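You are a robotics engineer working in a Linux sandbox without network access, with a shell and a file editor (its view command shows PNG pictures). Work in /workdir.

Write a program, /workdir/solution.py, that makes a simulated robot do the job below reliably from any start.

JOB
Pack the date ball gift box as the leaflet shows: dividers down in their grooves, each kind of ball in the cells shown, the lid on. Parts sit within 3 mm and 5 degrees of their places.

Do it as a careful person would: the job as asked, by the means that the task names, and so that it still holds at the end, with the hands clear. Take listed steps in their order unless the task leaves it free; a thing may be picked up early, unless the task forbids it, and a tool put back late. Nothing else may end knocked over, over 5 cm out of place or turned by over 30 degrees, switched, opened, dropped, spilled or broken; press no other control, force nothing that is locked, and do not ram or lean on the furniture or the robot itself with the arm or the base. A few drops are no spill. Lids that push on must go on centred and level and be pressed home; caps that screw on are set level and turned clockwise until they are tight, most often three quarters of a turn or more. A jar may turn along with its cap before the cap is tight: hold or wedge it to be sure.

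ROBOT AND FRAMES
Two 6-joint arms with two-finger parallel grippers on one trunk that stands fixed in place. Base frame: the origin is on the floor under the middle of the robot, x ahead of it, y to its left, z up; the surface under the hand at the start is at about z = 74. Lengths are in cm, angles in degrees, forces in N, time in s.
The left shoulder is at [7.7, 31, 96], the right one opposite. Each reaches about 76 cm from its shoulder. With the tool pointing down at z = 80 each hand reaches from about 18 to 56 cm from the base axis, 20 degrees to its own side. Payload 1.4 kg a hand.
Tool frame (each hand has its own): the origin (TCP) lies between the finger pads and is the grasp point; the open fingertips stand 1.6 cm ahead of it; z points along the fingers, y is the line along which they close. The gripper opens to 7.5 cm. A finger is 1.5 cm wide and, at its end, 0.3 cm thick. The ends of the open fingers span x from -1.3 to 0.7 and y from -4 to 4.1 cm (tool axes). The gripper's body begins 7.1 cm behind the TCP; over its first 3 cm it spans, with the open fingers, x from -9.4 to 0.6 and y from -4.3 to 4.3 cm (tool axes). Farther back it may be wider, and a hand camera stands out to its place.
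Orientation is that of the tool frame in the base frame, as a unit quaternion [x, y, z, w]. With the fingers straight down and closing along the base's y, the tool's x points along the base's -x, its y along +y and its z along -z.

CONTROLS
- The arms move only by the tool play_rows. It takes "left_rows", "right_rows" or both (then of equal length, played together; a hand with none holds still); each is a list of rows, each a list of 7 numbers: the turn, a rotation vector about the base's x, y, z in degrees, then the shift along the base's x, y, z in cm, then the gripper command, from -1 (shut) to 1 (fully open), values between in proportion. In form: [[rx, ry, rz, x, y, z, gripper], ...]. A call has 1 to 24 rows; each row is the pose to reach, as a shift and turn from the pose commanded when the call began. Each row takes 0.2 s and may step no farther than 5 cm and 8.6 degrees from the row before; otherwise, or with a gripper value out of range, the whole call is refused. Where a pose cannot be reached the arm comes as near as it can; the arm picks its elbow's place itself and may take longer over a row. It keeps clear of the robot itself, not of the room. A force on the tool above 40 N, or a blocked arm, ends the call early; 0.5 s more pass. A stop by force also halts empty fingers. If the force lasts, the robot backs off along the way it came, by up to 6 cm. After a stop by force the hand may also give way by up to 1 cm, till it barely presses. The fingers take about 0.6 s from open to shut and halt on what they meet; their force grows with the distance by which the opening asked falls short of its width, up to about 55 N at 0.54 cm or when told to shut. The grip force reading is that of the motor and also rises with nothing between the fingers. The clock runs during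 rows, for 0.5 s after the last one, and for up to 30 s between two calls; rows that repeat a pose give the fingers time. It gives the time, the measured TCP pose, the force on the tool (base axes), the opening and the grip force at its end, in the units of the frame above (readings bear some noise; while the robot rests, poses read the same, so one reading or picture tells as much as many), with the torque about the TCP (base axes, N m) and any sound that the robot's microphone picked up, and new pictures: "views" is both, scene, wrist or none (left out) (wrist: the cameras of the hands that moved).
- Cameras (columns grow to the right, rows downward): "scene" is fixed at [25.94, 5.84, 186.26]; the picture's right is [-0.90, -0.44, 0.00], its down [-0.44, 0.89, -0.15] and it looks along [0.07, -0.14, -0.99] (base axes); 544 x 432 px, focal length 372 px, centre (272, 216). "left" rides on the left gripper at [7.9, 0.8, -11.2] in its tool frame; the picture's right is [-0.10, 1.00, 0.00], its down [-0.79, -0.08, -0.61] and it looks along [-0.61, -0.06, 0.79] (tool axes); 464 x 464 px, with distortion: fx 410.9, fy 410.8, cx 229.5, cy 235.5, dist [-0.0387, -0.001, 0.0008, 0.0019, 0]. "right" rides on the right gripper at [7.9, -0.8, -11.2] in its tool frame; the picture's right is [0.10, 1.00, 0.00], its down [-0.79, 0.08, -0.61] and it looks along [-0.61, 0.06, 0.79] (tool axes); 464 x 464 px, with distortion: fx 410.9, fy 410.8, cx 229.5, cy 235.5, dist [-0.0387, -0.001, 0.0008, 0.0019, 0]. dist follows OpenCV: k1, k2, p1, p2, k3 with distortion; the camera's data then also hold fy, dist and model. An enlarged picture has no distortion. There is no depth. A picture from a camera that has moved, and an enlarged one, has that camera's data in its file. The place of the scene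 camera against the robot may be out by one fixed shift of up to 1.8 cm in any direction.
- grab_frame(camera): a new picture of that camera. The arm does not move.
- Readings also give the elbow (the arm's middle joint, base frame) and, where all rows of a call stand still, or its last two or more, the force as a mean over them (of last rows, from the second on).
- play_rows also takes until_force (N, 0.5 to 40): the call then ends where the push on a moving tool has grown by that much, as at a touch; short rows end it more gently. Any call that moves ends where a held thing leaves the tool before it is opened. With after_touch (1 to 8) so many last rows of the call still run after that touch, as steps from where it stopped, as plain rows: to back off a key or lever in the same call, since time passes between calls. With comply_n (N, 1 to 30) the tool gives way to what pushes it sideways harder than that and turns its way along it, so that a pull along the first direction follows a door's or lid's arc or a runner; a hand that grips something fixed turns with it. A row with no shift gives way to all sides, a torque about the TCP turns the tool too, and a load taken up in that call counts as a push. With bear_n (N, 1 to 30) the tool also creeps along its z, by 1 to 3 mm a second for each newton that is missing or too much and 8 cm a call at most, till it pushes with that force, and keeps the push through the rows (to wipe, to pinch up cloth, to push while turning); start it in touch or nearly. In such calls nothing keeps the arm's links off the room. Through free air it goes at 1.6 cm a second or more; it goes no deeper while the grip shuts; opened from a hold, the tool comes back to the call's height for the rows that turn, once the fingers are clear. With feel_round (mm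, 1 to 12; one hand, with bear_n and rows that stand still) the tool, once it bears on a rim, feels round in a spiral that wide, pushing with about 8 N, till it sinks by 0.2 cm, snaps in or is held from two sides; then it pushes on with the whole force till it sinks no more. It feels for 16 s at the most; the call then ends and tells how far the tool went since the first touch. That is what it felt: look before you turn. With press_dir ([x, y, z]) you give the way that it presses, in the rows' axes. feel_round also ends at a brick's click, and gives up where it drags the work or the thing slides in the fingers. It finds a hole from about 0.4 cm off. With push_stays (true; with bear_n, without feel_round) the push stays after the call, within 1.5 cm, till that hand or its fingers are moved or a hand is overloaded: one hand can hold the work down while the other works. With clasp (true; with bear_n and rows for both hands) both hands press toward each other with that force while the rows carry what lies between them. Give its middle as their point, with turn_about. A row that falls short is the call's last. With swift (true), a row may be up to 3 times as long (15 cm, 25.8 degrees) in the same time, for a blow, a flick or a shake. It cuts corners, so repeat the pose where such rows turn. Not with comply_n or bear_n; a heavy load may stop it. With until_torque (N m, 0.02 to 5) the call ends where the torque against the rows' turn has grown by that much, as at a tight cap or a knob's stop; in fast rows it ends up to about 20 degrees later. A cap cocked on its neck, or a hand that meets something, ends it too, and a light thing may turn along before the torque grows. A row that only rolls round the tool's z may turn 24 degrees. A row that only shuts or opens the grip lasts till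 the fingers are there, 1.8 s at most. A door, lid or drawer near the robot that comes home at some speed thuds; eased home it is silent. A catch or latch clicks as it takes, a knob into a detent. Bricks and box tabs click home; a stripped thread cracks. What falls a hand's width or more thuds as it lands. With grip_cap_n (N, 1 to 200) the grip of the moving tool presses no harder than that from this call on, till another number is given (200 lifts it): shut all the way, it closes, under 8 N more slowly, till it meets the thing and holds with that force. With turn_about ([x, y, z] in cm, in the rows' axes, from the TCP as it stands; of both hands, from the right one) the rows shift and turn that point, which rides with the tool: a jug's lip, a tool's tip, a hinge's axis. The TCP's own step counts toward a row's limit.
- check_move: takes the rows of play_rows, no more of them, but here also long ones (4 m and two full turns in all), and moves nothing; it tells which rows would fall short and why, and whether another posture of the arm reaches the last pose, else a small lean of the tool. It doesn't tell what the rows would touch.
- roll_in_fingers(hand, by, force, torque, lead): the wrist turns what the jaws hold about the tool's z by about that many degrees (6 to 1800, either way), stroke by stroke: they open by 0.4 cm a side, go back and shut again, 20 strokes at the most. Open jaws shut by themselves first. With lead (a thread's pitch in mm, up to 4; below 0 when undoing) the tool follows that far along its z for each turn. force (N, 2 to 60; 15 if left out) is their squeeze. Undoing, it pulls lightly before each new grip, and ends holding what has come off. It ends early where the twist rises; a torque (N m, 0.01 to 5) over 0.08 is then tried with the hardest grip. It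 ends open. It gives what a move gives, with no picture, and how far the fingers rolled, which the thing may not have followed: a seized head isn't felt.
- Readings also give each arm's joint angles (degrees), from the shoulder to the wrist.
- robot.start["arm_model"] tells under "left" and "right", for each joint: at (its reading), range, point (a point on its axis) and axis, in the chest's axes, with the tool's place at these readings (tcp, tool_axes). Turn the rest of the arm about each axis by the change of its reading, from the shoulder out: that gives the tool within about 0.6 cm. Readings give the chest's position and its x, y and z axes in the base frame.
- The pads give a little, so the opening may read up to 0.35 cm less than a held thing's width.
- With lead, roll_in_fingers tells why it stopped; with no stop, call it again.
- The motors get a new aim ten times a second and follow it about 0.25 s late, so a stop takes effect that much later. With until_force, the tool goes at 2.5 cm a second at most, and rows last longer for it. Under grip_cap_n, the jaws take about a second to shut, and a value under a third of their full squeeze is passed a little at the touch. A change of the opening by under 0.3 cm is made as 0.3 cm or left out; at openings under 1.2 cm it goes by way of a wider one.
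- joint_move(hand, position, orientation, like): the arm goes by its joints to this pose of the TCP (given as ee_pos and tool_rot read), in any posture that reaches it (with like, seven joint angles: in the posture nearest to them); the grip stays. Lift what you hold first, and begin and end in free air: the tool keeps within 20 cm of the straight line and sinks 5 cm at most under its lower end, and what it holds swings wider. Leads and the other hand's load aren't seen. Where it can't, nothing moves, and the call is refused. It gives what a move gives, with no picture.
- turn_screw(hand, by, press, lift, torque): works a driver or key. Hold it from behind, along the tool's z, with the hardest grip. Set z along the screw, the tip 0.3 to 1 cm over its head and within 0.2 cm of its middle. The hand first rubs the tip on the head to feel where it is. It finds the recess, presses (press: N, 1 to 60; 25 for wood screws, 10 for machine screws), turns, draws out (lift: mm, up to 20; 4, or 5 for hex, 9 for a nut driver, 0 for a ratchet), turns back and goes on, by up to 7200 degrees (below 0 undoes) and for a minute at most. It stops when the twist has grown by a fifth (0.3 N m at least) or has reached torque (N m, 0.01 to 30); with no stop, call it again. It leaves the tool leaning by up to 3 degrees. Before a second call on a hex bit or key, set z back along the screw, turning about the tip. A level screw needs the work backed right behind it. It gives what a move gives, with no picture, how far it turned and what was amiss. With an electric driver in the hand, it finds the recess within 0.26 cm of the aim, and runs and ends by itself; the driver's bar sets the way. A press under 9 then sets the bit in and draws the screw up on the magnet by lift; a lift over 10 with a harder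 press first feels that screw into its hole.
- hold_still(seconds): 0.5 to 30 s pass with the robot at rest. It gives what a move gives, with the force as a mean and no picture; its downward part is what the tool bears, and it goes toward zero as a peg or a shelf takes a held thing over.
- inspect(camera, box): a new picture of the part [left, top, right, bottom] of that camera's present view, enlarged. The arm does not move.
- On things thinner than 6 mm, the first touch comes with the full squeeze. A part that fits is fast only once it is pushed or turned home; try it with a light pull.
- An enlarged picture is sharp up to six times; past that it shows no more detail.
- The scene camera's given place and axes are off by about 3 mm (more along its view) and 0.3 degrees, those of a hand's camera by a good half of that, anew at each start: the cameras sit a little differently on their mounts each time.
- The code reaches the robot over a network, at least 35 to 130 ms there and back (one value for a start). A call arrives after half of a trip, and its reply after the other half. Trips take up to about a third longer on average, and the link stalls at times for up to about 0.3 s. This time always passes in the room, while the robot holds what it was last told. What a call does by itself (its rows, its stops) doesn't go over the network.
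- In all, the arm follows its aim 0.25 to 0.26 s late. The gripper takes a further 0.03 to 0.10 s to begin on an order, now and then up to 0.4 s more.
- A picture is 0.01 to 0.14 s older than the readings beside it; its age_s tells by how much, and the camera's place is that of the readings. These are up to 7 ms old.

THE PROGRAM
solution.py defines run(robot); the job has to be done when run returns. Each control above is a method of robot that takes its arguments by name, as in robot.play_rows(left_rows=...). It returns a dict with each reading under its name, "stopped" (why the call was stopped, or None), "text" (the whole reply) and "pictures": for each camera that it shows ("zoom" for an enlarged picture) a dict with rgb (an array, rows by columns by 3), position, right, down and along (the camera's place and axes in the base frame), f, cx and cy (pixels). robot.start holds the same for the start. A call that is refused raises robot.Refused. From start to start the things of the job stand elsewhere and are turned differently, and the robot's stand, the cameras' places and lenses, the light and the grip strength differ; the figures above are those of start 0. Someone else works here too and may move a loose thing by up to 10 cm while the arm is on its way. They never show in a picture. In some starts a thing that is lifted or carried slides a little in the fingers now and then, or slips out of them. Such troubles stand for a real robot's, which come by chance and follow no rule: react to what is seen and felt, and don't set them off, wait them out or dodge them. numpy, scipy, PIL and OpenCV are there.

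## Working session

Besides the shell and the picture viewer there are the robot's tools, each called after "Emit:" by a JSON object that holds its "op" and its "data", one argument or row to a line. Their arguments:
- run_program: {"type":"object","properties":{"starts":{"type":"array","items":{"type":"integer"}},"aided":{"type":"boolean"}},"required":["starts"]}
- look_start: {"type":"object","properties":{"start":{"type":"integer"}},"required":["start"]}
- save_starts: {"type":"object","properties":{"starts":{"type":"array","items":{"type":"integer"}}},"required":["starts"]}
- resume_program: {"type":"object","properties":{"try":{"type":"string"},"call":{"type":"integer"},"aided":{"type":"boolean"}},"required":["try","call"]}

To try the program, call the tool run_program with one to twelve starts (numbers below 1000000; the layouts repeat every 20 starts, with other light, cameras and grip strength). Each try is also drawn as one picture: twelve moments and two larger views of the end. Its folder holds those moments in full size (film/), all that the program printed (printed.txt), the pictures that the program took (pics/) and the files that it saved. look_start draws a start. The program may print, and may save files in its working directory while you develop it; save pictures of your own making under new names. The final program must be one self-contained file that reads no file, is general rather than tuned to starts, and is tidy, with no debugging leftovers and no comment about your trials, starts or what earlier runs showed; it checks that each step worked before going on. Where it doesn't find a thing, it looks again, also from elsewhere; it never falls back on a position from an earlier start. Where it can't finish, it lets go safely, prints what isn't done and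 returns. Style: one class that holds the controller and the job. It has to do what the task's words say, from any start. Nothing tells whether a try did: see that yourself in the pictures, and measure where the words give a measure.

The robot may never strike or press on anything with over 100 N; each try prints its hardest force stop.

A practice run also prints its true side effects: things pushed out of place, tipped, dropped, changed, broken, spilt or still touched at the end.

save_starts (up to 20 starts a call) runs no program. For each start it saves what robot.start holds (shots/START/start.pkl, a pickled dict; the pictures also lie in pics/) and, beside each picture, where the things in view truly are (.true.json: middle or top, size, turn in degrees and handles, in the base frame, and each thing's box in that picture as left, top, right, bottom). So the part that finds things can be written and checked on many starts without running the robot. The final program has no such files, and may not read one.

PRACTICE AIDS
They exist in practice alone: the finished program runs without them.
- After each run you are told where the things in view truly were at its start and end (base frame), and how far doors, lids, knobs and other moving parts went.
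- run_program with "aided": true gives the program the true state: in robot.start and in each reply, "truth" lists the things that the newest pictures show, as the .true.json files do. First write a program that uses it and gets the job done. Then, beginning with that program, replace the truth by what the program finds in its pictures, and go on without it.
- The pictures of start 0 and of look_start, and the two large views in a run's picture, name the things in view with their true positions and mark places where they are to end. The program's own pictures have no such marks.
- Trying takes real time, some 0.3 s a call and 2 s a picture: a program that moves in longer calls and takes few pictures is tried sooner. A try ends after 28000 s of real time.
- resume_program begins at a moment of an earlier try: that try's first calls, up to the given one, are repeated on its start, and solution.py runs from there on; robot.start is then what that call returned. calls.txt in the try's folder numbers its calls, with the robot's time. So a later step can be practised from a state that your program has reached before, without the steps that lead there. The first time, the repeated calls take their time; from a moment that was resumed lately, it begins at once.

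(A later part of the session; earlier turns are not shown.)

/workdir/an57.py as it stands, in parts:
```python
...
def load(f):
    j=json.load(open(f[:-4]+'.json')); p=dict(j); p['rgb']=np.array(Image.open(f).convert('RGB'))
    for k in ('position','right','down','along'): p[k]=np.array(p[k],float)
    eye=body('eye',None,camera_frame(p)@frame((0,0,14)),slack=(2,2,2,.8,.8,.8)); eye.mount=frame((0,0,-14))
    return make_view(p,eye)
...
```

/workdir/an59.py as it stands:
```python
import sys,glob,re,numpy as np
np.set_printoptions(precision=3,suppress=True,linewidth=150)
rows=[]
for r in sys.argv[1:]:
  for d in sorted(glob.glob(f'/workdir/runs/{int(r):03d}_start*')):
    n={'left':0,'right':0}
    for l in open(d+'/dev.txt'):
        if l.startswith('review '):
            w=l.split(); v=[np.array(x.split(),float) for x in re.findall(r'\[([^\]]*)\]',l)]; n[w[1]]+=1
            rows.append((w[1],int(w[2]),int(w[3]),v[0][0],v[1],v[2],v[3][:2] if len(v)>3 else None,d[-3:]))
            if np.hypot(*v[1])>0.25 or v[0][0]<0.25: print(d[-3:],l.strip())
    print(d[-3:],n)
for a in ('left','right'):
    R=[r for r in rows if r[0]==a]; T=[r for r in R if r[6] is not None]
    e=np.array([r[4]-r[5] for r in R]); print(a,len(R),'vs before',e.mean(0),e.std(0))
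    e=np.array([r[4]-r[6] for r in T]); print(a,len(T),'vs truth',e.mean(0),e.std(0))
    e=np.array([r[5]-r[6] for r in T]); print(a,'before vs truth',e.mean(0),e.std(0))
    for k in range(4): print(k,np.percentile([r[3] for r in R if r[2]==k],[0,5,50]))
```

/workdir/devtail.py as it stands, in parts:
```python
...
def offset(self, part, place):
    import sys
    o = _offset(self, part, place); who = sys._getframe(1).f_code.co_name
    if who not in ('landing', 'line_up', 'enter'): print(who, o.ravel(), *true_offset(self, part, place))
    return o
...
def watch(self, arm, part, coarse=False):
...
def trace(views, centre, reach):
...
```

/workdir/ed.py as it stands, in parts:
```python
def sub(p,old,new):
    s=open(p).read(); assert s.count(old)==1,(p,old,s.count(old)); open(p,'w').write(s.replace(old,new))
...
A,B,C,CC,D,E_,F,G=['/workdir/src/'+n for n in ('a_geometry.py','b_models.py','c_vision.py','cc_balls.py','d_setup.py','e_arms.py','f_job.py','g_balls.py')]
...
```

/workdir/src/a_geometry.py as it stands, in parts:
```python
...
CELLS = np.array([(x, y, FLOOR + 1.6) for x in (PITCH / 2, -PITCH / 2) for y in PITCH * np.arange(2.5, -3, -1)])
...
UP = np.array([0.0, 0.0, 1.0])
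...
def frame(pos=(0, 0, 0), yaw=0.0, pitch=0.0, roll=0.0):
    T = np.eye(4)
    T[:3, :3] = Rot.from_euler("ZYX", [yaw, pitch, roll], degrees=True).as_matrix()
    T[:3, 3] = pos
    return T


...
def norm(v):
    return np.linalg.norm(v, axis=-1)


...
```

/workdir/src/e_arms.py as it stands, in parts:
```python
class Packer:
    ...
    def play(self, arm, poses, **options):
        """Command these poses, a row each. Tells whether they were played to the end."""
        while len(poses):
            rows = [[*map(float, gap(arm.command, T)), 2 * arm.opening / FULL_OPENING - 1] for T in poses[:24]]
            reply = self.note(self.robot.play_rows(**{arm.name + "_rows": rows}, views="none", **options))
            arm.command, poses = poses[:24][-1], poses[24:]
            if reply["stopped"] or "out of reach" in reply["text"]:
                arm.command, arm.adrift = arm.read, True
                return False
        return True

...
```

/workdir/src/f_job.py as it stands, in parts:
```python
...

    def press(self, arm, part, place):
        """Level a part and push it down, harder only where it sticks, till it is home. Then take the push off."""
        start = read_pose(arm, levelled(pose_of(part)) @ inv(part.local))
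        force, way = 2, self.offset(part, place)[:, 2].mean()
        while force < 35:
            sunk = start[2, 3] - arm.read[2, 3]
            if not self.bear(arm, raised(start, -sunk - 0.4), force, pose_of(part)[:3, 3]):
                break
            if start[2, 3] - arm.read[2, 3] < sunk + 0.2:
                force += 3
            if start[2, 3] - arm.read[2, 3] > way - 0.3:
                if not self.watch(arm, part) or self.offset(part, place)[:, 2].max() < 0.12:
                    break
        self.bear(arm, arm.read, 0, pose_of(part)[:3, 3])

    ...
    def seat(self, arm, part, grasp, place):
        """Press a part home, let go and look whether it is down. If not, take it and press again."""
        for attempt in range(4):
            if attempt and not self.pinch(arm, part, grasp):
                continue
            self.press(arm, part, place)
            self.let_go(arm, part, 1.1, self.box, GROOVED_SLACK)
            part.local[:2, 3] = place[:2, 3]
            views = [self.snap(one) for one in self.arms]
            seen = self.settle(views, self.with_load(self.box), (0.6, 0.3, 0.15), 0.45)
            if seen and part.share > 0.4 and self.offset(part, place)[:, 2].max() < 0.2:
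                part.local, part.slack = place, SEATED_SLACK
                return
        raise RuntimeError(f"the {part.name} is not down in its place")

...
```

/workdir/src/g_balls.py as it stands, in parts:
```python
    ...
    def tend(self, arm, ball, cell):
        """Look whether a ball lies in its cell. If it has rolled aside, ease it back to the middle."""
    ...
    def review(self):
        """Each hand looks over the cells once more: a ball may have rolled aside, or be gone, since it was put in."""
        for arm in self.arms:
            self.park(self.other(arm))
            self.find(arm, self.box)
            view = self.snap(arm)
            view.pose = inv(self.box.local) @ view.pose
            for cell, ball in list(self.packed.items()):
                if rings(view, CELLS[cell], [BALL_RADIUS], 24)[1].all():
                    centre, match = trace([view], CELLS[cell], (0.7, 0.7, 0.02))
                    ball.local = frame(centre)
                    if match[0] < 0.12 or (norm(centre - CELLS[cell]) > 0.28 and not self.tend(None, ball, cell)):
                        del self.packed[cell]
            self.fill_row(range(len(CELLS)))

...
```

```bash
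cd /workdir && python3 an59.py 56 | tail -60; cat devtail.py; ls runs/056_start604 | head -30; cat ed.py
```

```text
604 review left 1 1 [0.51] [ 0.24 -0.14] [ 0.16 -0.01]
604 review right 1 1 [0.41] [0.28 0.  ] [ 0.24 -0.14]
604 review right 5 1 [0.44] [ 0.28 -0.08] [ 0.19 -0.02] true [ 0.1  -0.04  0.  ]
604 {'left': 6, 'right': 12}
606 review left 5 1 [0.48] [ 0.28 -0.18] [ 0.17 -0.08]
606 review right 0 0 [0.65] [0.24 0.24] [0.1  0.14] true [-0.1   0.09  0.  ]
606 review right 2 2 [0.68] [ 0.28 -0.06] [ 0.18 -0.04] true [ 0.08 -0.04  0.  ]
606 review right 6 2 [0.63] [0.1  0.24] [-0.1   0.14] true [-0.23  0.1   0.  ]
606 {'left': 12, 'right': 12}
608 {'left': 12, 'right': 11}
610 {'left': 9, 'right': 12}
612 review left 0 0 [0.67] [0.14 0.22] [0.01 0.14] true [0.1 0.1 0. ]
612 review right 0 0 [0.7] [0.14 0.24] [0.14 0.22] true [0.1 0.1 0. ]
612 {'left': 12, 'right': 12}
614 review left 1 1 [0.43] [0.28 0.1 ] [0.11 0.1 ]
614 review left 5 1 [0.45] [ 0.2  -0.18] [0.12 0.  ] true [0.2  0.01 0.  ]
614 review right 0 0 [0.68] [0.14 0.24] [0.14 0.14] true [0.01 0.13 0.  ]
614 review right 1 1 [0.52] [0.28 0.14] [0.11 0.02]
614 review right 5 1 [0.47] [ 0.24 -0.14] [ 0.2  -0.18] true [0.2  0.01 0.  ]
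614 {'left': 12, 'right': 12}
615 review left 2 2 [0.78] [0.24 0.14] [0.11 0.15]
615 review right 2 2 [0.76] [0.24 0.18] [0.24 0.14]
615 {'left': 9, 'right': 12}
616 review left 2 2 [0.71] [ 0.24 -0.14] [ 0.11 -0.05]
616 review right 0 0 [0.7] [0.14 0.28] [-0.08  0.13] true [-0.01  0.19  0.  ]
616 review right 1 1 [0.52] [0.08 0.24] [0.   0.18] true [-0.05  0.18  0.  ]
616 {'left': 6, 'right': 12}
617 review left 2 2 [0.46] [-0.42 -0.52] [0.16 0.02]
617 review left 4 0 [0.67] [ 0.28 -0.1 ] [ 0.14 -0.05] true [ 0.29 -0.01  0.  ]
617 {'left': 12, 'right': 12}
618 review left 3 3 [0.58] [ 0.24 -0.14] [ 0.12 -0.11]
618 review left 1 1 [0.45] [ 0.28 -0.1 ] [ 0.12 -0.1 ] true [ 0.22 -0.14  0.  ]
618 review left 10 2 [0.64] [-0.1  -0.24] [-0.12 -0.15] true [-0.13 -0.26  0.  ]
618 review right 1 1 [0.41] [0.24 0.08] [ 0.11 -0.02] true [ 0.12 -0.14  0.  ]
618 review right 7 3 [0.54] [0.14 0.24] [0.04 0.14] true [0.02 0.14 0.  ]
618 review right 10 2 [0.67] [ 0.1  -0.24] [-0.1  -0.24] true [-0.13 -0.26  0.  ]
618 {'left': 10, 'right': 12}
619 {'left': 11, 'right': 12}
621 review left 1 1 [0.42] [0.1  0.28] [-0.06  0.16] true [-0.05  0.18  0.  ]
621 review right 0 0 [0.65] [0.28 0.1 ] [0.24 0.04] true [ 0.1  -0.11  0.  ]
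621 {'left': 12, 'right': 12}
left 123 vs before [ 0.079 -0.019] [0.082 0.084]
left 89 vs truth [ 0.078 -0.021] [0.075 0.073]
left before vs truth [-0.004 -0.01 ] [0.066 0.051]
0 [0.6   0.635 0.72 ]
1 [0.38 0.42 0.48]
2 [0.46  0.602 0.68 ]
3 [0.39  0.516 0.61 ]
right 143 vs before [0.034 0.03 ] [0.071 0.062]
right 107 vs truth [0.103 0.01 ] [0.085 0.084]
right before vs truth [ 0.064 -0.018] [0.081 0.069]
0 [0.65 0.65 0.71]
1 [0.38  0.407 0.49 ]
2 [0.59 0.61 0.69]
3 [0.43  0.448 0.545]


# ---- development harness
import pickle, time, copy, os
np.set_printoptions(precision=2, suppress=True, linewidth=170)
_N = [0]
_P = [None]
def draw(view, parts, k=1):
    im = cv2.resize(view.rgb.astype(np.uint8), None, fx=k, fy=k, interpolation=cv2.INTER_CUBIC)
    e = edges(aimed(view), parts)
    for p, h, t in zip(e.pixel, e.half, e.tone):
        a, b = ((p - 0.5 * h + .5) * k - .5) * 16, ((p + 0.5 * h + .5) * k - .5) * 16
        cv2.line(im, tuple(a.astype(int)), tuple(b.astype(int)), [(0, 255, 0), (0, 0, 255), (0, 255, 255)][t], 1, cv2.LINE_AA, 4)
    return im
_fit = fit
def fit(views, parts, reaches, *a, **k):
    n = _N[0] = _N[0] + 1
    keep = [v.rgb for v in views]
    for v in views: v.rgb = v.rgb.astype(np.uint8)
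    pickle.dump((views, parts, reaches, a, k), open(f'fit{n:03d}.pkl', 'wb'))
    for v, r in zip(views, keep): v.rgb = r
    before = [v.eye.local for v in views]; t = time.process_time()
    out = _fit(views, parts, reaches, *a, **k)
    print(f' fit{n:03d} c{_P[0].robot.n} {time.process_time()-t:.1f}s', ' '.join(f'{p.name[:3]}:{p.found}/{p.share:.2f}' for p in parts[:1]+parts[1:][-1:]),
          *[f'{v.eye.name[0]}={v.share:.2f}{gap(b, v.eye.local)}' for b, v in zip(before, views)])
    cv2.imwrite(f'fit{n:03d}.jpg', np.hstack([draw(v, parts) for v in views if v.rgb.shape[0] == 464])[..., ::-1])
    return out
class Spy:
    def __init__(s, robot): s.r, s.start, s.Refused, s.n, s.log = robot, robot.start, robot.Refused, 0, []
    def __getattr__(s, name):
        def call(**kw):
            if name == 'play_rows' and s.__dict__.get('drop') is not None:
                key = [k for k in kw if k.endswith('_rows')][0]; rows = kw[key] = [list(r) for r in kw[key]]
                far = np.array([norm(np.array(r[3:5])) for r in rows])
                if far[-1] > 5 and rows[0][6] == -1:
                    k = int(np.argmax(far >= s.drop * far[-1])); s.drop = None; print('DROP at row', k, 'of', len(rows))
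                    for r in rows[max(k - 1, 0):k + 1]: r[6] = 0.6
            r = getattr(s.r, name)(**kw); s.n += 1
            if r.get('stopped') or 'out of reach' in r['text']: print(' !!', s.n, name, r['stopped'], [l for l in r['text'].split('\n') if 'reach' in l or 'stop' in l])
            s.log.append((name, kw, {k: v for k, v in r.items() if k != 'pictures'}))
            if 'left_ee_pos' in r: s.last = r
            if r.get('truth'):
                s.truth = r['truth']; s.box = [b for b in s.truth if b['name'] == 'wooden gift box'] or s.__dict__.get('box')
            return r
        return call
_drive = Packer.drive
def drive(self, arm, path, free):
    q0 = arm.q; ok = _drive(self, arm, path, free)
    if VERBOSE: print(f'  {arm.name[0]} c{self.robot.n} dq{path[-1]-q0} err{arm.q-path[-1]} xyz{(arm.read-forward(arm,path[-1])[0])[:3,3]}', 'sd', round(arm.sag[1],2), round(arm.drag[1],2))
    return ok
Packer.drive = drive
VERBOSE = True
_offset, _landing, _bear = Packer.offset, Packer.landing, Packer.bear
def true_offset(P, part, place):
    t = getattr(P.robot, '__dict__', {}).get('truth') or []
    box = P.robot.__dict__.get('box')
    if not box or part.kind is None: return []
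    B = frame((*box[0]['centre'][:2], 74), wrap(box[0]['yaw'] + 90, 180)) @ place
    c = [apply(inv(B), b['centre']) for b in t if 'ball' in b['name']]
    return ['true', min(c, key=norm)] if c and min(map(norm, c)) < 3 else []
def offset(self, part, place):
    import sys
    o = _offset(self, part, place); who = sys._getframe(1).f_code.co_name
    if who not in ('landing', 'line_up', 'enter'): print(who, o.ravel(), *true_offset(self, part, place))
    return o
def landing(self, *a):
    import sys
    r = _landing(self, *a)
    if sys._getframe(1).f_code.co_name == 'line_up': print('align', round(r[0], 2), r[1].ravel())
    return r
def bear(self, arm, goal, force, point):
    r = _bear(self, arm, goal, force, point); print('bear', force, np.array(self.robot.last[arm.name + '_ft_force']), gap(goal, arm.read)); return r
Packer.offset, Packer.landing, Packer.bear = offset, landing, bear
_sink = Packer.sink
def sink(self, arm, angle):
    _sink(self, arm, angle); self.sunk = True
_watch = Packer.watch
def watch(self, arm, part, coarse=False):
    r = _watch(self, arm, part, coarse)
    if self.__dict__.pop('sunk', 0) and len(part.shape.points):
        loc = inv(self.box.local) @ pose_of(part); k = [d is part for d in self.dividers]
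        pl = frame((0, 0, RIM)) if part is self.lid else frame((0, 0, RIM), 90) if k[0] else frame((0, PITCH * (k.index(True) - 3), RIM))
        print('enter', _offset(self, part, pl).ravel(), r)
    if not r: print('watch failed')
    elif part.kind is not None and part.parent is self.box:
        c = CELLS[norm(CELLS - part.local[:3, 3]).argmin()]; print('rests', part.share, part.local[:3, 3] - c, *true_offset(self, part, frame(c)))
    return r
Packer.sink, Packer.watch = sink, watch
_take, _let, _survey = Packer.take_ball, Packer.let_go, Packer.survey
def take_ball(self, arm, ball, tilt):
    g, c = self.grasp_on(arm, ball.local[:3, 3], tilt); print('take', arm.name, KINDS[ball.kind], ball.local[:3, 3], tilt, 'turn', round(wrap(bearing(g[:3, 1]) - 90 - bearing(g[:3, 3] - arm.base))), 'cost', round(c)); ok = _take(self, arm, ball, tilt)
    print('took', ok, 'width', arm.hand.width, 'force', self.robot.last[arm.name + '_finger_force'], 'in hand', ball.local[:3, 3]); return ok
def survey(self):
    _survey(self); print('surveyed', len(self.loose()), [(b.kind, *b.local[:2, 3].round().astype(int).tolist()) for b in self.loose()])
Packer.take_ball, Packer.survey = take_ball, survey
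_gather, _rescue = Packer.gather, Packer.rescue
def gather(self, ball, cell, headings):
    print('gather', cell, ball.local[:3, 3] - CELLS[cell]); arm = _gather(self, ball, cell, headings)
    if arm: print('gathered', arm.name, arm.hand.width, np.array(self.robot.last[arm.name + '_ft_force']), 'tips', apply(inv(self.box.local) @ arm.hand.local, [(0.5, 0, 1.6), (-0.8, 0, 1.6)]).ravel() - np.tile(CELLS[cell], 2))
    return arm
def rescue(self):
    checkpoint(self); print('== rescue'); return _rescue(self)
Packer.gather, Packer.rescue = gather, rescue
_tipshift = fingertip_shift
def fingertip_shift(views):
    s = _tipshift(views); print('tips', s, _tipshift(views[:1]), _tipshift(views[1:])); return s
_park = Packer.park
def park(self, arm):
    import sys
    if sys._getframe(1).f_code.co_name == 'travel': print(' !! in the way:', arm.name, self.robot.n)
    _park(self, arm)
Packer.park = park
_pin = pinpoint
def pinpoint(guess, spread, sightings):
    c = _pin(guess, spread, sightings); print(' pin', c, 'seen', *[s - c for e, s in sightings[-2:]]); return c
def keep(P, tag, view):
    v = copy.deepcopy(view); v.rgb = v.rgb.astype(np.uint8)
    pickle.dump(v, open(f'view_{tag}_{P.robot.n:03d}.pkl', 'wb'))
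def checkpoint(P):
    r, P.robot = P.robot, None
    pickle.dump((vars(P), _N[0]), open(f'state{r.n:03d}.pkl', 'wb')); P.robot = r
    print('== checkpoint', r.n)
def wrapped(name):
    f = getattr(Packer, name)
    def g(self, *a, **k):
        checkpoint(self); print('==', name, *[x for x in a if isinstance(x, (int, str, tuple, np.integer))])
        return f(self, *a, **k)
    setattr(Packer, name, g)
for _n in CHECKS:
    if hasattr(Packer, _n): wrapped(_n)
def run(robot):
    import sys
    out, sys.stdout = sys.stdout, open('dev.txt', 'w', buffering=1)
    spy = Spy(robot)
    try:
        if RESUME:
            P = _P[0] = Packer.__new__(Packer); P.packed = {}; state, _N[0] = pickle.load(open(RESUME, 'rb')); vars(P).update(state); P.robot = spy; vars(P).setdefault('plate', body('plate', make_shape([block((0, PLATE_X), (-60, 60), (TABLE_Z, PLATE_Z), BLANK)]), frame()))
            for a in P.arms: vars(a).setdefault('least_width', 0)
            spy.n = int(RESUME[-7:-4])
        else:
            P = _P[0] = Packer(spy)
        exec(SCRIPT, {**globals(), "P": P}) if SCRIPT else P.pack()
    except Exception as e:
        import traceback; traceback.print_exc(file=sys.stdout); print('FAILED', repr(e), file=out)
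    finally:
        pickle.dump(spy.log, open('log.pkl', 'wb'))
        sys.stdout = out
        print(*[l for l in open('dev.txt') if l.startswith('Stopped')], 'cpu', round(time.process_time()), 'calls', spy.n)
_spot = spot_balls
def spot_balls(view, near=None, span=0.0):
    r = _spot(view, near, span)
    if near is not None and not r:
        view.near = near.copy(), span; keep(_P[0], 'miss', view); print('missed', _P[0].robot.n)
    return r
_trace = trace
def trace(views, centre, reach):
    import sys
    c, m = _trace(views, centre, reach); f = sys._getframe(1)
    if f.f_code.co_name == 'review':
        P, cell, ball = _P[0], f.f_locals['cell'], f.f_locals['ball']
        print('review', f.f_locals['arm'].name, cell, ball.kind, m, (c - centre)[:2], (ball.local[:3, 3] - centre)[:2], *true_offset(P, ball, frame(centre)))
        if not os.path.exists(f'view_rev{views[0].eye.name}.pkl'): pickle.dump(views[0], open(f'view_rev{views[0].eye.name}.pkl', 'wb'))
    return c, m
calls.txt
dev.txt
film
film.png
fit001.jpg
fit001.pkl
fit002.jpg
fit002.pkl
fit003.jpg
fit003.pkl
fit004.jpg
fit004.pkl
fit005.jpg
fit005.pkl
fit006.jpg
fit006.pkl
fit007.jpg
fit007.pkl
fit008.jpg
fit008.pkl
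fit009.jpg
fit009.pkl
fit010.jpg
fit010.pkl
fit011.jpg
fit011.pkl
fit012.jpg
fit012.pkl
fit013.jpg
fit013.pkl
def sub(p,old,new):
    s=open(p).read(); assert s.count(old)==1,(p,old,s.count(old)); open(p,'w').write(s.replace(old,new))
def cut(p,a,b,new):
    s=open(p).read(); i=s.index(a); j=s.index(b,i) if b else len(s); open(p,'w').write(s[:i]+new+s[j:])
A,B,C,CC,D,E_,F,G=['/workdir/src/'+n for n in ('a_geometry.py','b_models.py','c_vision.py','cc_balls.py','d_setup.py','e_arms.py','f_job.py','g_balls.py')]
T='/workdir/devtail.py'
```

```bash
cd /workdir && cat src/c_vision.py
```

```text
# ---------------------------------------------------------------- pictures

def camera_frame(picture):
    T = np.eye(4)
    T[:3, :3] = Rot.from_matrix(np.c_[picture["right"], picture["down"], picture["along"]]).as_matrix()
    T[:3, 3] = picture["position"]
    return T


def make_view(picture, eye, hands=(), clutter=()):
    """A picture, with the body that its camera rides on, and the hands and things that may block its sight."""
    view = Bag(rgb=np.asarray(picture["rgb"], np.float32), eye=eye, hands=hands, clutter=clutter,
               dist=picture.get("dist"), f=np.array([picture["f"], picture.get("fy", picture["f"])], float),
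               centre=np.array([picture["cx"], picture["cy"]]) - 0.5)
    return aimed(view)


def aimed(view):
    """Bring the camera's pose and the mask of the grippers up to date."""
    view.pose = pose_of(view.eye) @ view.eye.mount
    view.blind = np.zeros(view.rgb.shape[:2], np.uint8)
    for hand in view.hands:
        for corners in gripper_hulls(hand.width, hand is view.eye):
            pixels, depth = project(view, apply(hand.local, corners))
            if depth.min() > 1:
                cv2.fillConvexPoly(view.blind, cv2.convexHull(pixels.astype(np.int32)), 255)
    return view


def project(view, points):
    """Pixels and depths of points given in the base frame."""
    p = (np.asarray(points, float) - view.pose[:3, 3]) @ view.pose[:3, :3]
    xy = p[..., :2] / np.maximum(p[..., 2:], 0.01)
    if view.dist is not None:
        k1, k2, p1, p2 = view.dist[:4]
        x, y = np.clip(xy[..., 0], -1.5, 1.5), np.clip(xy[..., 1], -1.5, 1.5)
        r2 = x * x + y * y
        k = 1 + k1 * r2 + k2 * r2 * r2
        xy = np.stack([x * k + 2 * p1 * x * y + p2 * (r2 + 2 * x * x),
                       y * k + 2 * p2 * x * y + p1 * (r2 + 2 * y * y)], -1)
    return xy * view.f + view.centre, p[..., 2]


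def rays(view, pixels):
    xy = (np.asarray(pixels, float).reshape(-1, 2) - view.centre) / view.f
    if view.dist is not None:
        xy = cv2.undistortPoints(xy[:, None], np.eye(3), np.asarray(view.dist, float))[:, 0]
    return unit(np.c_[xy, np.ones(len(xy))] @ view.pose[:3, :3].T)


def at_height(view, pixels, z):
    eye, sight = view.pose[:3, 3], rays(view, pixels)
    return eye + sight * ((z - eye[2]) / np.minimum(sight[:, 2], -1e-3))[:, None]


def inside(view, pixels, margin=0):
    h, w = view.rgb.shape[:2]
    return ((pixels >= margin) & (pixels <= np.array([w - 1, h - 1]) - margin)).all(-1)


def sample(image, pixels):
    flat = np.clip(pixels.reshape(-1, 2), -9, 9999).astype(np.float32)
    grid = np.vstack([flat, np.zeros((1024 - len(flat) % 1024, 2), np.float32)]).reshape(-1, 1024, 2)
    out = cv2.remap(image, grid, None, cv2.INTER_LINEAR, borderMode=cv2.BORDER_REPLICATE)
    return out.reshape((-1,) + image.shape[2:])[:len(flat)].reshape(pixels.shape[:-1] + image.shape[2:])


def tones(rgb):
    """Redness, warmth and log brightness of colours."""
    r, g, b = rgb[..., 0] + 4, rgb[..., 1] + 4, rgb[..., 2] + 4
    return np.stack([(r - g) / (r + g), (r - b) / (r + b), np.log(r + g + b)], -1)


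def is_red(t):
    return (t[..., 0] > 0.3) & (t[..., 1] < t[..., 0] + 0.18)


def is_wood(t):
    return (t[..., 1] > 0.14) & (t[..., 1] > t[..., 0] + 0.06)


def cast(origin, dirs, parts):
    """What rays meet first: the distance, the stuff, and the axis of the face."""
    dist, stuff, face = np.full(len(dirs), 1e3), np.full(len(dirs), PLAIN), np.full(len(dirs), 2)
    for part in parts:
        pose, b = pose_of(part), part.shape.blocks.astype(np.float32)
        o, d = apply(inv(pose), origin).astype(np.float32), (dirs @ pose[:3, :3]).astype(np.float32)
        d = 1 / np.where(np.abs(d) < 1e-7, 1e-7, d)
        t0, t1 = d * (b[:, :3].min(0) - o), d * (b[:, 3:6].max(0) - o)
        some = np.flatnonzero(np.minimum(t0, t1).max(1) < np.maximum(t0, t1).min(1))
        t0, t1 = (d[some].T[:, :, None] * (corner - o).T[:, None] for corner in (b[:, :3], b[:, 3:6]))
        near = np.minimum(t0, t1)
        enter = near.max(0)
        enter = np.where((enter < np.maximum(t0, t1).min(0)) & (enter > 0), enter, 1e4)
        rows, first = np.arange(len(some)), enter.argmin(1)
        hit = enter[rows, first] < dist[some]
        rows, first, some = rows[hit], first[hit], some[hit]
        dist[some], stuff[some], face[some] = enter[rows, first], b[first, 6], near[:, rows, first].argmax(0)
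    return dist, stuff, face


def subset(bag, keep):
    return Bag(**{name: value[keep] for name, value in vars(bag).items()})


def edges(view, parts):
    """The edges that a view should show, and the step of tone expected across each."""
    eye, found = view.pose[:3, 3], []
    solids = parts + [thing for thing in view.clutter if not any(thing is part for part in parts)]
    for i, part in enumerate(parts):
        s, pose = part.shape, pose_of(part)
        sight = unit(s.points - apply(inv(pose), eye))
        side = np.cross(sight, s.axes)
        facing = (sight * s.outward < 0).sum(1)
        outline = unit(side) * np.sign((side * s.outward).sum(1))[:, None]
        rounded = s.points + s.bevel[:, None] * (np.where(facing[:, None] == 1, outline, unit(s.outward)) - s.outward)
        e = Bag(sharp=apply(pose, s.points), point=apply(pose, rounded), side=unit(side) @ pose[:3, :3].T,
                along=s.axes @ pose[:3, :3].T, span=s.span, own=s.stuff, part=np.full(len(side), i))
        found.append(subset(e, (facing > 0) & (norm(side) > 0.15)))
    e = Bag(**{name: np.concatenate([vars(f)[name] for f in found]) for name in vars(found[0])})
    e.pixel, e.depth = project(view, e.point)
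    e = subset(e, inside(view, e.pixel, 4) & (e.depth > 3) & (sample(view.blind, e.pixel) == 0))
    e = subset(e, cast(eye, unit(e.sharp - eye), solids)[0] > norm(e.sharp - eye) - 0.06)
    e.scale, far = view.f[0] / e.depth, norm(e.sharp - eye)
    off = e.side * np.maximum(0.04, 1.2 / e.scale)[:, None]
    (d0, s0, f0), (d1, s1, f1) = (cast(eye, unit(e.sharp + s * off - eye), solids) for s in (-1, 1))
    seen = ((d0 < far + 0.6) & (s0 == e.own)) | ((d1 < far + 0.6) & (s1 == e.own))
    seen &= (np.minimum(d0, d1) > far - 0.6) & (s0 != BLANK) & (s1 != BLANK)
    recess = (f0 == f1) & (f0 != 2) & (s0 == WOOD) & (np.abs(d0 - d1) > 0.22)
    e.tone = np.select([(s0 == RED) != (s1 == RED), s0 != s1, (f0 != f1) | recess], [0, 1, 2], -1)
    signs = [2 * (s1 == RED) - 1, 2 * (s1 == WOOD) - 1, np.sign(d0 - d1)]
    e.sign = np.select([e.tone == 0, e.tone == 1, recess], signs, 1 * (f1 == 2) - 1 * (f0 == 2))
    e.stuff = np.c_[s0, s1]
    e = subset(e, seen & (e.tone >= 0))
    tangent = (project(view, e.point + 0.05 * e.along)[0] - e.pixel) / 0.05
    e.normal = unit(tangent)[:, ::-1] * [1, -1]
    e.normal *= np.sign(((project(view, e.point + 0.05 * e.side)[0] - e.pixel) * e.normal).sum(1))[:, None]
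    e.half = unit(tangent) * np.minimum(0.35 * e.span * norm(tangent), 9)[:, None]
    return e


def measure(view, e, reach):
    """Up to three offsets across each edge, within reach, where the picture has the expected step."""
    r = int(np.clip(reach * np.median(e.scale), 2, 60)) + 3
    across, rows = np.arange(-r, r + 1), np.arange(len(e.pixel))
    line = e.pixel[:, None] + across[None, :, None] * e.normal[:, None]
    colour = sample(view.rgb, line[:, :, None] + np.linspace(-1, 1, 7)[:, None] * e.half[:, None, None]).mean(2)
    slope = norm(colour[:, 2:] - colour[:, :-2])
    before, at, after = slope[:, 1:-3], slope[:, 2:-2], slope[:, 3:-1]
    t = tones(colour)
    sides = t[:, 1:-5], t[:, 5:-1]
    step = (sides[1] - sides[0])[rows, :, e.tone]
    step = np.where(e.sign[:, None] == 0, np.abs(step), step * e.sign[:, None]) / STEP_NEEDED[e.tone, None]
    good = (at > before) & (at >= after) & (at > 5) & (step > 1) & inside(view, line[:, 3:-3], 3)
    good &= sample(view.blind, line[:, 3:-3]) == 0
    for side, other, stuff in zip(sides, sides[::-1], e.stuff.T[:, :, None]):
        good &= np.select([stuff == RED, stuff == WOOD, e.tone[:, None] == 1],
                          [is_red(side), is_wood(side), side[..., 1] < 0.55 * other[..., 1]], True)
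    offset = across[3:-3] + 0.5 * (before - after) / np.minimum(before - 2 * at + after, -1e-6)
    merit = np.where(good, at * np.minimum(step, 2), 0)
    best = np.argsort(-merit, axis=1)[:, :3]
    merit, offset = merit[rows[:, None], best], offset[rows[:, None], best]
    return np.where(merit > 0.3 * merit[:, :1], offset, 1e3)


def fit(views, parts, reaches, rigid=False):
    """Move the parts and the cameras, each within its slack, till the models lie on the pictures' edges.

    With rigid, the parts that ride on the first stay as they are on it.
    Each part and view is told how many of its edge points were found, and what share of the expected ones.
    """
    free = [view.eye for view in views] + (parts[:1] if rigid else parts)
    bodies = list({id(b): b for b in free if b.slack is not None}.values())
    start = [b.local.copy() for b in bodies]
    stiff = np.diag(1 / np.concatenate([b.slack for b in bodies]) ** 2)
    for item in parts + views:
        item.found, item.share = 0, 0.0
    for reach in reaches:
        rows = []
        for k, view in enumerate(views):
            e = edges(aimed(view), parts)
            e = subset(e, (e.tone < 2) | (reach < 0.4) | ((e.span < 0.65) & (reach < 1.2)))
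            if not len(e.pixel):
                continue
            offsets = measure(view, e, reach)
            lateral = ((e.pixel - view.centre) / view.f * e.normal).sum(1)
            pull = np.c_[e.normal, -lateral] * e.scale[:, None] @ view.pose[:3, :3].T
            columns = []
            for b in bodies:
                T = pose_of(b)
                share = np.array([rides_on(p, b) for p in parts], float)[e.part] - rides_on(view.eye, b)
                twist = np.radians(1) * np.cross(e.point - T[:3, 3], pull)
                columns.append(share[:, None] * np.c_[twist @ T[:3, :3], pull @ T[:3, :3]])
            rows.append((np.hstack(columns), offsets, e.scale, e.part, np.full(len(offsets), k), e.tone))
        if not rows:
            return
        J, offsets, scale, owner, source, tone = (np.concatenate(column) for column in zip(*rows))
        drift = np.concatenate([gap(np.eye(4), inv(T) @ b.local) for b, T in zip(bodies, start)])
        x = np.zeros(len(drift))
        for shrink in (1.5, 1.2, 1.0, 0.8, 0.65, 0.5, 0.4, 0.4):
            miss = offsets - (J @ x)[:, None]
            miss = miss[np.arange(len(miss)), np.abs(miss).argmin(1)]
            weight = np.clip(1 - (miss / np.maximum(reach * shrink * scale, 1.2)) ** 2, 0, 1) ** 2
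            weight /= 0.5 ** 2 + (max(0.03, 0.3 * reach) * scale) ** 2
            x = np.linalg.solve(J.T @ (J * weight[:, None]) + stiff, J.T @ (weight * (miss + J @ x)) - stiff @ drift)
        for b, step in zip(bodies, x.reshape(-1, 6)):
            b.local = b.local @ moved(np.eye(4), step)
    counted = np.where(np.array([part.name == "box" for part in parts])[owner], tone > 0, tone < 2)
    for items, index in ((parts, owner), (views, source)):
        for i, item in enumerate(items):
            item.found = int((counted & (index == i) & (weight > 0)).sum())
            item.share = item.found / max((counted & (index == i)).sum(), 1)
    for view in views:
        aimed(view)


def step_maps(view, spread):
    """For redness and warmth and twelve directions: whether the picture has such a step close by."""
    t = tones(cv2.GaussianBlur(view.rgb, (0, 0), 0.8))
    kernel = cv2.getStructuringElement(cv2.MORPH_ELLIPSE, (2 * spread + 1,) * 2)
    maps = []
    for k, kind in enumerate((is_red(t), is_wood(t))):
        dx, dy = (cv2.Sobel(np.ascontiguousarray(t[..., k]), cv2.CV_32F, *order) for order in ((1, 0), (0, 1)))
        strength = np.clip(np.hypot(dx, dy) / (3 * STEP_NEEDED[k]) - 0.4, 0, 1)
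        strength *= cv2.dilate(kind.astype(np.uint8), np.ones((5, 5), np.uint8))
        angle = np.degrees(np.arctan2(dy, dx))
        for direction in range(0, 360, 30):
            near = cv2.dilate(strength * (np.abs(wrap(angle - direction)) < 27), kernel)
            maps.append(cv2.GaussianBlur(near, (0, 0), 0.5 * spread))
    return np.array(maps)


def seek(view, parts, span, swing, step):
    """Level poses of a group of parts, within span and swing of the first one's, that suit the outlines best."""
    pose = pose_of(parts[0])
    e = edges(aimed(view), parts)
    e = subset(e, e.tone < 2)
    if len(e.pixel) < 15:
        return []
    e = subset(e, np.unique(np.linspace(0, len(e.pixel) - 1, 140).astype(int)))
    maps = step_maps(view, int(np.clip(0.5 * step * np.median(e.scale), 1, 12)))
    shifts = np.array(list(product(np.arange(-span, span + 1e-6, step), repeat=2)))
    shifts = np.c_[shifts, np.zeros(len(shifts))]
    results = []
    for yaw in np.linspace(-swing, swing, 2 * int(swing / (4 * step)) + 3):
        about = frame(pose[:3, 3], yaw) @ frame(-pose[:3, 3])
        points = apply(about, e.point)
        tangent = project(view, apply(about, e.point + 0.05 * e.along))[0] - project(view, points)[0]
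        angle = bearing((e.normal * e.sign[:, None]).T) + bearing(tangent.T) - bearing(e.half.T)
        pixel = project(view, points + shifts[:, None])[0]
        within = inside(view, pixel)
        x, y = np.moveaxis(np.where(within[..., None], pixel + 0.5, 0).astype(int), -1, 0)
        score = (maps[12 * e.tone + np.round(angle / 30).astype(int) % 12, y, x] * within).mean(1)
        results += [(score[k], frame(shifts[k]) @ about @ pose) for k in np.argsort(-score)[:40]]
    best = []
    for score, T in sorted(results, key=lambda result: -result[0]):
        if len(best) < 3 and all(norm(T[:3, 3] - other[:3, 3]) > 1.5 for _, other in best):
            best.append((score, T))
    return best
```

```bash
cd /workdir && cat an58.py && cat > an61.py <<'EOF'
import sys,glob,re,pickle,numpy as np
sys.path.insert(0,'/workdir')
src=''.join(open(f).read() for f in sorted(glob.glob('/workdir/src/*.py')))
exec(src)
np.set_printoptions(precision=3,suppress=True,linewidth=150)
res={}
for d in sorted(glob.glob('/workdir/runs/056_start*')):
    truth={}
    for l in open(d+'/dev.txt'):
        if l.startswith('review ') and 'true' in l:
            w=l.split(); v=[np.array(x.split(),float) for x in re.findall(r'\[([^\]]*)\]',l)]
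            truth[w[1],int(w[2])]=v[3][:2]
    for a in ('left','right'):
        view=pickle.load(open(f'{d}/view_rev{a}.pkl','rb')); view.rgb=view.rgb.astype(np.float32)
        for (arm,cell),t in truth.items():
            if arm!=a: continue
            for h in (0,0.1,0.15,0.2):
                c,m=trace([view],CELLS[cell]+h*UP,(0.7,0.7,0.02))
                res.setdefault((a,h),[]).append(np.r_[(c-CELLS[cell])[:2]-t,m[0],norm((c-CELLS[cell])[:2]),norm(t)])
for k,v in res.items():
    v=np.array(v); print(k,len(v),v.mean(0),v.std(0),'>0.28:',(v[:,3]>0.28).sum(),'>0.25',(v[:,3]>0.25).sum(),'true>0.25',(v[:,4]>0.25).sum())
EOF
python3 an61.py
```

```text
import sys,glob,pickle,numpy as np
from collections import Counter
C=np.array([(x,y) for x in (2.3,-2.3) for y in 4.6*np.arange(2.5,-3,-1)])
for r in sys.argv[1:]:
  for d in sorted(glob.glob(f'/workdir/runs/{int(r):03d}_start*')):
    try: log=pickle.load(open(d+'/log.pkl','rb'))
    except Exception: continue
    hist={}; box=None
    for n,(name,kw,rep) in enumerate(log):
        t=rep.get('truth') or []
        b=[x for x in t if x['name']=='wooden gift box']
        if b: box=b[0]
        if not b: continue
        yaw=np.radians((box['yaw']+90+90)%180-90); M=np.array([[np.cos(yaw),-np.sin(yaw)],[np.sin(yaw),np.cos(yaw)]])
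        for x in t:
            if 'ball' in x['name'] and abs(x['centre'][2]-76.42)<0.12:
                p=(np.array(x['centre'][:2])-box['centre'][:2])@M; k=np.linalg.norm(C-p,axis=1).argmin()
                if np.abs(p-C[k]).max()<1: hist.setdefault(k,[]).append((n,*(p-C[k]),x['centre'][2]))
    print(d[-8:],' '.join(f'{k}:{np.hypot(*h[-1][1:3]):.2f}' for k,h in sorted(hist.items())))
    if d.endswith('100'): print(t[:2])
('left', 0) 89 [ 0.078 -0.021  0.634  0.127  0.136] [0.075 0.073 0.11  0.066 0.062] >0.28: 3 >0.25 6 true>0.25 6
('left', 0.1) 89 [ 0.019 -0.006  0.637  0.11   0.136] [0.076 0.06  0.11  0.057 0.062] >0.28: 0 >0.25 0 true>0.25 6
('left', 0.15) 89 [-0.012  0.002  0.639  0.118  0.136] [0.076 0.061 0.109 0.061 0.062] >0.28: 0 >0.25 3 true>0.25 6
('left', 0.2) 89 [-0.04   0.006  0.64   0.131  0.136] [0.082 0.065 0.109 0.069 0.062] >0.28: 2 >0.25 5 true>0.25 6
('right', 0) 107 [0.103 0.01  0.631 0.147 0.134] [0.085 0.084 0.114 0.07  0.058] >0.28: 5 >0.25 13 true>0.25 5
('right', 0.1) 107 [0.043 0.003 0.633 0.119 0.134] [0.081 0.064 0.113 0.06  0.058] >0.28: 0 >0.25 2 true>0.25 5
('right', 0.15) 107 [ 0.011 -0.001  0.634  0.11   0.134] [0.075 0.057 0.112 0.064 0.058] >0.28: 0 >0.25 0 true>0.25 5
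('right', 0.2) 107 [-0.016 -0.004  0.635  0.116  0.134] [0.079 0.057 0.113 0.069 0.058] >0.28: 0 >0.25 3 true>0.25 5
```

```bash
cd /workdir && for s in 621 604 619; do echo "-- $s"; awk '/== close_lid/{f=1} f' runs/056_start$s/dev.txt | grep -E '^(press|seat|bear|enter)' | cut -c1-150; done
```

```text
-- 621
enter [-0.09 -0.1  -0.14 -0.1  -0.1  -0.44 -0.1  -0.1  -0.54 -0.11 -0.1  -0.83] True
enter [-0.09 -0.1  -0.28 -0.12 -0.1  -0.57 -0.1  -0.1  -0.68 -0.13 -0.1  -0.98] True
press [-0.09 -0.1   1.92 -0.12 -0.1   1.63 -0.1  -0.1   1.52 -0.13 -0.1   1.22]
bear 2 [ 3.5  3.  -1.5] [ 0.38  0.46  0.21  0.04  0.09 -0.31]
bear 2 [0.5 0.1 0.6] [ 0.51  0.14  0.05 -0.07  0.08 -0.12]
bear 2 [-2.6 -1.   2.9] [ 0.38  0.18 -0.01 -0.01  0.08  0.08]
press [-0.1  -0.1  -0.01 -0.09 -0.1  -0.02 -0.1  -0.1   0.14 -0.09 -0.1   0.14]
bear 2 [-0.9 -0.7  5.3] [ 0.33  0.19  0.18 -0.05  0.11  0.39]
press [-0.09 -0.1  -0.08 -0.11 -0.1  -0.06 -0.1  -0.09  0.14 -0.11 -0.09  0.16]
bear 5 [ 0.7  0.5 10. ] [ 0.31  0.19  0.07 -0.02  0.04  0.36]
press [-0.07 -0.11 -0.14 -0.11 -0.11 -0.06 -0.07 -0.09  0.11 -0.12 -0.09  0.19]
bear 8 [ 1.   0.5 13.1] [ 0.24  0.13  0.25 -0.09  0.11  0.38]
press [-0.06 -0.11 -0.12 -0.11 -0.11 -0.09 -0.06 -0.09  0.15 -0.11 -0.09  0.19]
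bear 11 [-0.3 -1.6 13.9] [ 0.29  0.13  0.08 -0.09  0.06  0.37]
press [-0.06 -0.11 -0.15 -0.11 -0.11 -0.08 -0.06 -0.09  0.11 -0.11 -0.09  0.19]
bear 14 [-2.1 -1.4 17.6] [ 0.19  0.21  0.18 -0.13  0.02  0.37]
press [-0.06 -0.11 -0.16 -0.09 -0.11 -0.09 -0.07 -0.1   0.14 -0.1  -0.1   0.21]
bear 17 [-1.5 -1.6 20.7] [ 0.17  0.26  0.08 -0.15  0.01  0.41]
press [-0.05 -0.11 -0.15 -0.09 -0.11 -0.12 -0.06 -0.1   0.15 -0.09 -0.1   0.18]
bear 20 [-1.1 -0.2 24.3] [ 0.01  0.51  0.04 -0.21 -0.08  0.29]
press [-0.02 -0.1  -0.2  -0.12 -0.1  -0.08 -0.03 -0.07  0.12 -0.12 -0.07  0.25]
bear 23 [-1.3 -1.3 26.2] [-0.27  0.78  0.27 -0.41 -0.17  0.2 ]
press [-0.03 -0.11 -0.2  -0.11 -0.11 -0.08 -0.03 -0.08  0.12 -0.12 -0.08  0.25]
bear 26 [ 0.  -0.2 30.9] [-0.52  1.03  0.12 -0.47 -0.27  0.16]
press [-0.03 -0.11 -0.23 -0.1  -0.11 -0.08 -0.03 -0.09  0.12 -0.11 -0.09  0.26]
bear 26 [-1.1 -1.1 30.3] [-0.53  1.05  0.04 -0.43 -0.3   0.37]
press [-0.02 -0.12 -0.25 -0.08 -0.12 -0.11 -0.02 -0.1   0.14 -0.09 -0.1   0.27]
bear 29 [-2.1 -0.6 34.2] [-0.55  1.09  0.07 -0.47 -0.31  0.36]
press [ 0.   -0.12 -0.27 -0.1  -0.12 -0.09 -0.   -0.08  0.11 -0.11 -0.08  0.29]
bear 32 [-2.8 -2.5 35.7] [-0.59  1.13  0.17 -0.52 -0.27  0.36]
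press [ 0.03 -0.11 -0.32 -0.12 -0.11 -0.06  0.02 -0.06  0.08 -0.13 -0.06  0.34]
bear 0 [-0.9 -1.1  3.8] [ 1.2  -1.06 -0.1   0.46  0.4   0.87]
seat [ 0.03 -0.08 -0.27 -0.16 -0.08  0.01  0.02 -0.01  0.12 -0.17 -0.02  0.4 ]
press [ 0.03 -0.08 -0.29 -0.16 -0.08  0.01  0.02 -0.01  0.07 -0.17 -0.02  0.37]
bear 2 [-3.3 -2.7  3.6] [-0.28 -0.2   0.02 -0.16 -0.02  0.37]
press [ 0.02 -0.12 -0.07  0.02 -0.12 -0.04  0.02 -0.12  0.11  0.02 -0.12  0.13]
bear 5 [-1.5 -0.4  8.5] [-0.31  0.22  0.08 -0.17 -0.01  0.28]
press [-0.02 -0.1  -0.15  0.04 -0.1  -0.19 -0.03 -0.12  0.11  0.03 -0.12  0.07]
bear 0 [-2.4 -1.2  0.5] [ 0.18 -0.03  0.    0.04  0.03  0.14]
seat [-0.03 -0.07 -0.02 -0.   -0.07 -0.07 -0.03 -0.08  0.09 -0.   -0.08  0.04]
-- 604
enter [ 0.24  0.11  0.11  0.2   0.11  0.07  0.23  0.13 -0.13  0.2   0.13 -0.18] True
enter [ 0.21  0.12  0.1   0.22  0.12  0.06  0.21  0.12 -0.2   0.22  0.12 -0.24] True
enter [-0.11 -0.09  0.02 -0.11 -0.09 -0.3  -0.12 -0.09 -0.42 -0.12 -0.09 -0.75] True
enter [-0.11 -0.11 -0.39 -0.1  -0.11 -0.78 -0.12 -0.12 -0.85 -0.11 -0.12 -1.24] True
press [-0.11 -0.11  1.81 -0.1  -0.11  1.42 -0.12 -0.12  1.35 -0.11 -0.12  0.96]
bear 2 [ 4.6  2.  -2.4] [ 0.06  0.35  0.2  -0.08  0.03 -0.28]
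bear 2 [0.6 0.4 1.9] [ 0.2  -0.11  0.11 -0.17  0.01 -0.19]
press [-0.1  -0.11 -0.04 -0.15 -0.11  0.12 -0.1  -0.09  0.08 -0.15 -0.09  0.24]
bear 2 [-3.4 -1.1  3.3] [ 0.04 -0.08 -0.01  0.11  0.01  0.33]
press [ 0.05 -0.04  0.02  0.06 -0.04  0.06  0.05 -0.04 -0.01  0.06 -0.04  0.03]
bear 0 [ 0.1 -0.3 -0.5] [ 0.15  0.01  0.01 -0.03 -0.01  0.09]
seat [ 0.06 -0.05  0.03  0.09 -0.05  0.06  0.06 -0.06  0.01  0.09 -0.06  0.04]
-- 619
enter [-0.1   0.1  -0.51 -0.12  0.1  -0.17 -0.1   0.11 -0.87 -0.12  0.11 -0.53] True
press [-0.1   0.1   1.69 -0.12  0.1   2.03 -0.1   0.11  1.33 -0.12  0.11  1.67]
bear 2 [ 2.9 -3.2 -1.4] [-0.35  0.25 -0.11  0.02 -0.06 -0.28]
bear 2 [0.9 0.4 1.6] [-0.37  0.03 -0.08 -0.05 -0.03 -0.26]
bear 2 [-1.4  2.3  3.2] [-0.28  0.1  -0.05  0.02 -0.07  0.08]
press [-0.02  0.06  0.05 -0.09  0.06  0.01 -0.02  0.09  0.06 -0.09  0.09  0.02]
bear 0 [-0.2  1.  -0.4] [-0.13 -0.12 -0.07  0.06  0.03  0.08]
seat [ 0.01  0.04 -0.   -0.08  0.04 -0.02  0.01  0.08  0.04 -0.08  0.08  0.02]
```

```bash
cd /workdir && cp -r src src_bak_056 && python3 - <<'EOF'
from ed import *
sub(G,'''                    centre, match = trace([view], CELLS[cell], (0.7, 0.7, 0.02))
                    ball.local = frame(centre)
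                    if match[0] < 0.12 or (norm(centre - CELLS[cell]) > 0.28 and not self.tend(None, ball, cell)):
                        del self.packed[cell]
''','''                    centre, match = trace([view], CELLS[cell] + 0.13 * UP, (0.7, 0.7, 0.02))
                    ball.local, aside = frame(centre), norm((centre - CELLS[cell])[:2]) > 0.26
                    if match[0] < 0.12 or (aside and not self.tend(None, ball, cell)):
                        del self.packed[cell]
''')
sub(F,'''    def press(self, arm, part, place):
''','''    def proud(self, part, place):
        """How far a part stands above its place. The fit tells the lid's mean height better than its tilt."""
        heights = self.offset(part, place)[:, 2]
        return min(heights.max(), 2 * heights.mean()) if part is self.lid else heights.max()

    def press(self, arm, part, place):
''')
sub(F,"if not self.watch(arm, part) or self.offset(part, place)[:, 2].max() < 0.12:","if not self.watch(arm, part) or self.proud(part, place) < 0.12:")
sub(F,"if seen and part.share > 0.4 and self.offset(part, place)[:, 2].max() < 0.2:","if seen and part.share > 0.4 and self.proud(part, place) < 0.2:")
sub(E_,'''            if reply["stopped"] or "out of reach" in reply["text"]:
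''','''            if reply["stopped"]:
                print(f"A move of the {arm.name} arm was cut short: {reply['stopped']}")
            if reply["stopped"] or "out of reach" in reply["text"]:
''')
EOF
grep -h ' !! ' runs/056_*/dev.txt | cut -c1-260 | head -20; cat an60.py; cat exp_drop.txt | head -20; cat lint.py
```

```text
 !! 881 play_rows stopped in row 7 (right hand): the held thing left the tool; the commanded pose is now the measured one ['stopped in row 7 (right hand): the held thing left the tool; the commanded pose is now the measured one']
 !! in the way: left 882
 !! 607 play_rows None ["left hand out of reach, approached as far as the arm can: row 11 (row 11: the arm would meet the robot's body; short by 0.6 cm and 4.0 degrees)"]
 !! 672 play_rows stopped in row 3 (left hand): the held thing left the tool; the commanded pose is now the measured one ['stopped in row 3 (left hand): the held thing left the tool; the commanded pose is now the measured one']
 !! 849 play_rows stopped in row 7 (right hand): the held thing left the tool; the commanded pose is now the measured one ['stopped in row 7 (right hand): the held thing left the tool; the commanded pose is now the measured one']
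 !! 859 play_rows stopped in row 5 (right hand): the held thing left the tool; the commanded pose is now the measured one ['stopped in row 5 (right hand): the held thing left the tool; the commanded pose is now the measured one']
 !! in the way: left 326
 !! 719 play_rows None ["right hand out of reach, approached as far as the arm can: row 19 (row 19: the arm would meet the robot's body; short by 0.5 cm and 0.0 degrees)"]
 !! 720 play_rows None ["right hand out of reach, approached as far as the arm can: row 6 (row 6: the arm would meet the robot's body; short by 0.8 cm and 0.0 degrees)"]
 !! 813 play_rows stopped in row 4 (right hand): the held thing left the tool; the commanded pose is now the measured one ['stopped in row 4 (right hand): the held thing left the tool; the commanded pose is now the measured one']
import sys,glob,pickle,re,numpy as np
from scipy.spatial.transform import Rotation as Rot
np.set_printoptions(precision=2,suppress=True,linewidth=150)
for r in sys.argv[1:]:
  for d in sorted(glob.glob(f'/workdir/runs/{int(r):03d}_start*')):
    try: log=pickle.load(open(d+'/log.pkl','rb'))
    except Exception: continue
    for n,(name,kw,rep) in enumerate(log):
        if name=='play_rows' and kw.get('grip_cap_n')==200:
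            h=[k for k in kw if k.endswith('_rows')][0][:-5]; w=rep[h+'_grip_width']
            if w>1.5:
                z=Rot.from_quat(rep[h+'_tool_rot']).as_matrix()[:,2]; out=[]
                for name2,kw2,rep2 in log[n+1:]:
                    if name2=='play_rows' and h+'_rows' in kw2:
                        if kw2[h+'_rows'][0][6]>-1: break
                        out.append(rep2[h+'_grip_width'])
                        if out[-1]<1: break
                print(d.split('/')[-1],n+1,h,'tilt %.0f'%np.degrees(np.arccos(-z[2])),np.array(rep[h+'_ee_pos']),'w',w,'F',rep[h+'_finger_force'],'then',out[:3],out[-1:],'LOST' if out and out[-1]<1 else '')
import json
rng=np.random.default_rng(1); arm=P.left; ball=P.loose()[0]
def tb(): return min([t for t in P.robot.truth if 'ball' in t['name']],key=lambda t:norm(t['centre']-arm.hand.local[:3,3]))
P.park(P.right)
out=[]
for tilt in (0,21):
    ball.parent=None
    if tilt: ball.local=frame(np.array(tb()['centre'])+shift)
    assert P.take_ball(arm,ball,tilt)
    shift=pose_of(ball)[:3,3]-tb()['centre']; print('shift',shift)
    home=np.array([38,36,tb()['centre'][2]-4.0]) if not tilt else home
    heading=bearing(home-arm.base)
    P.move(arm,[holding(home+shift+4*UP,ball.local[:3,3],heading,tilt)]); P.move(arm,[holding(home+shift+0.5*UP,ball.local[:3,3],heading,tilt)])
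    P.grip(arm,4.6); P.move(arm,[raised(arm.hand.local,3)])
    for trial in range(70):
        ih=np.array([rng.uniform(-0.5,0.2),0,rng.uniform(0.6,1.7)]); h=rng.uniform(0.2,1.8); op=rng.choice([0.4,0.8,1.6])
        c0=np.array(tb()['centre']); arm.opening=4.8
        g=holding(c0+shift,ih,heading,tilt)
        P.move(arm,[raised(g,3),g]); P.grip(arm,0,grip_cap_n=BALL_GRIP)
        w,f=arm.hand.width,P.robot.last['left_finger_force']
import ast,builtins,re,collections
s=open('solution.py').read(); t=ast.parse(s)
stores={n.id for n in ast.walk(t) if isinstance(n,ast.Name) and isinstance(n.ctx,ast.Store)}|{n.name for n in ast.walk(t) if isinstance(n,(ast.FunctionDef,ast.ClassDef))}|{a.arg for a in ast.walk(t) if isinstance(a,ast.arg)}|{(a.asname or a.name) for n in ast.walk(t) if isinstance(n,(ast.Import,ast.ImportFrom)) for a in n.names}|{n.name for n in ast.walk(t) if isinstance(n,ast.ExceptHandler)}
loads={n.id for n in ast.walk(t) if isinstance(n,ast.Name) and isinstance(n.ctx,ast.Load)}; attrs={n.attr for n in ast.walk(t) if isinstance(n,ast.Attribute)}
print('undefined',loads-stores-set(dir(builtins))); print('unused',stores-loads-attrs)
print('prints',[l.strip() for l in s.split('\n') if 'print(' in l or 'truth' in l or 'open(' in l])
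```

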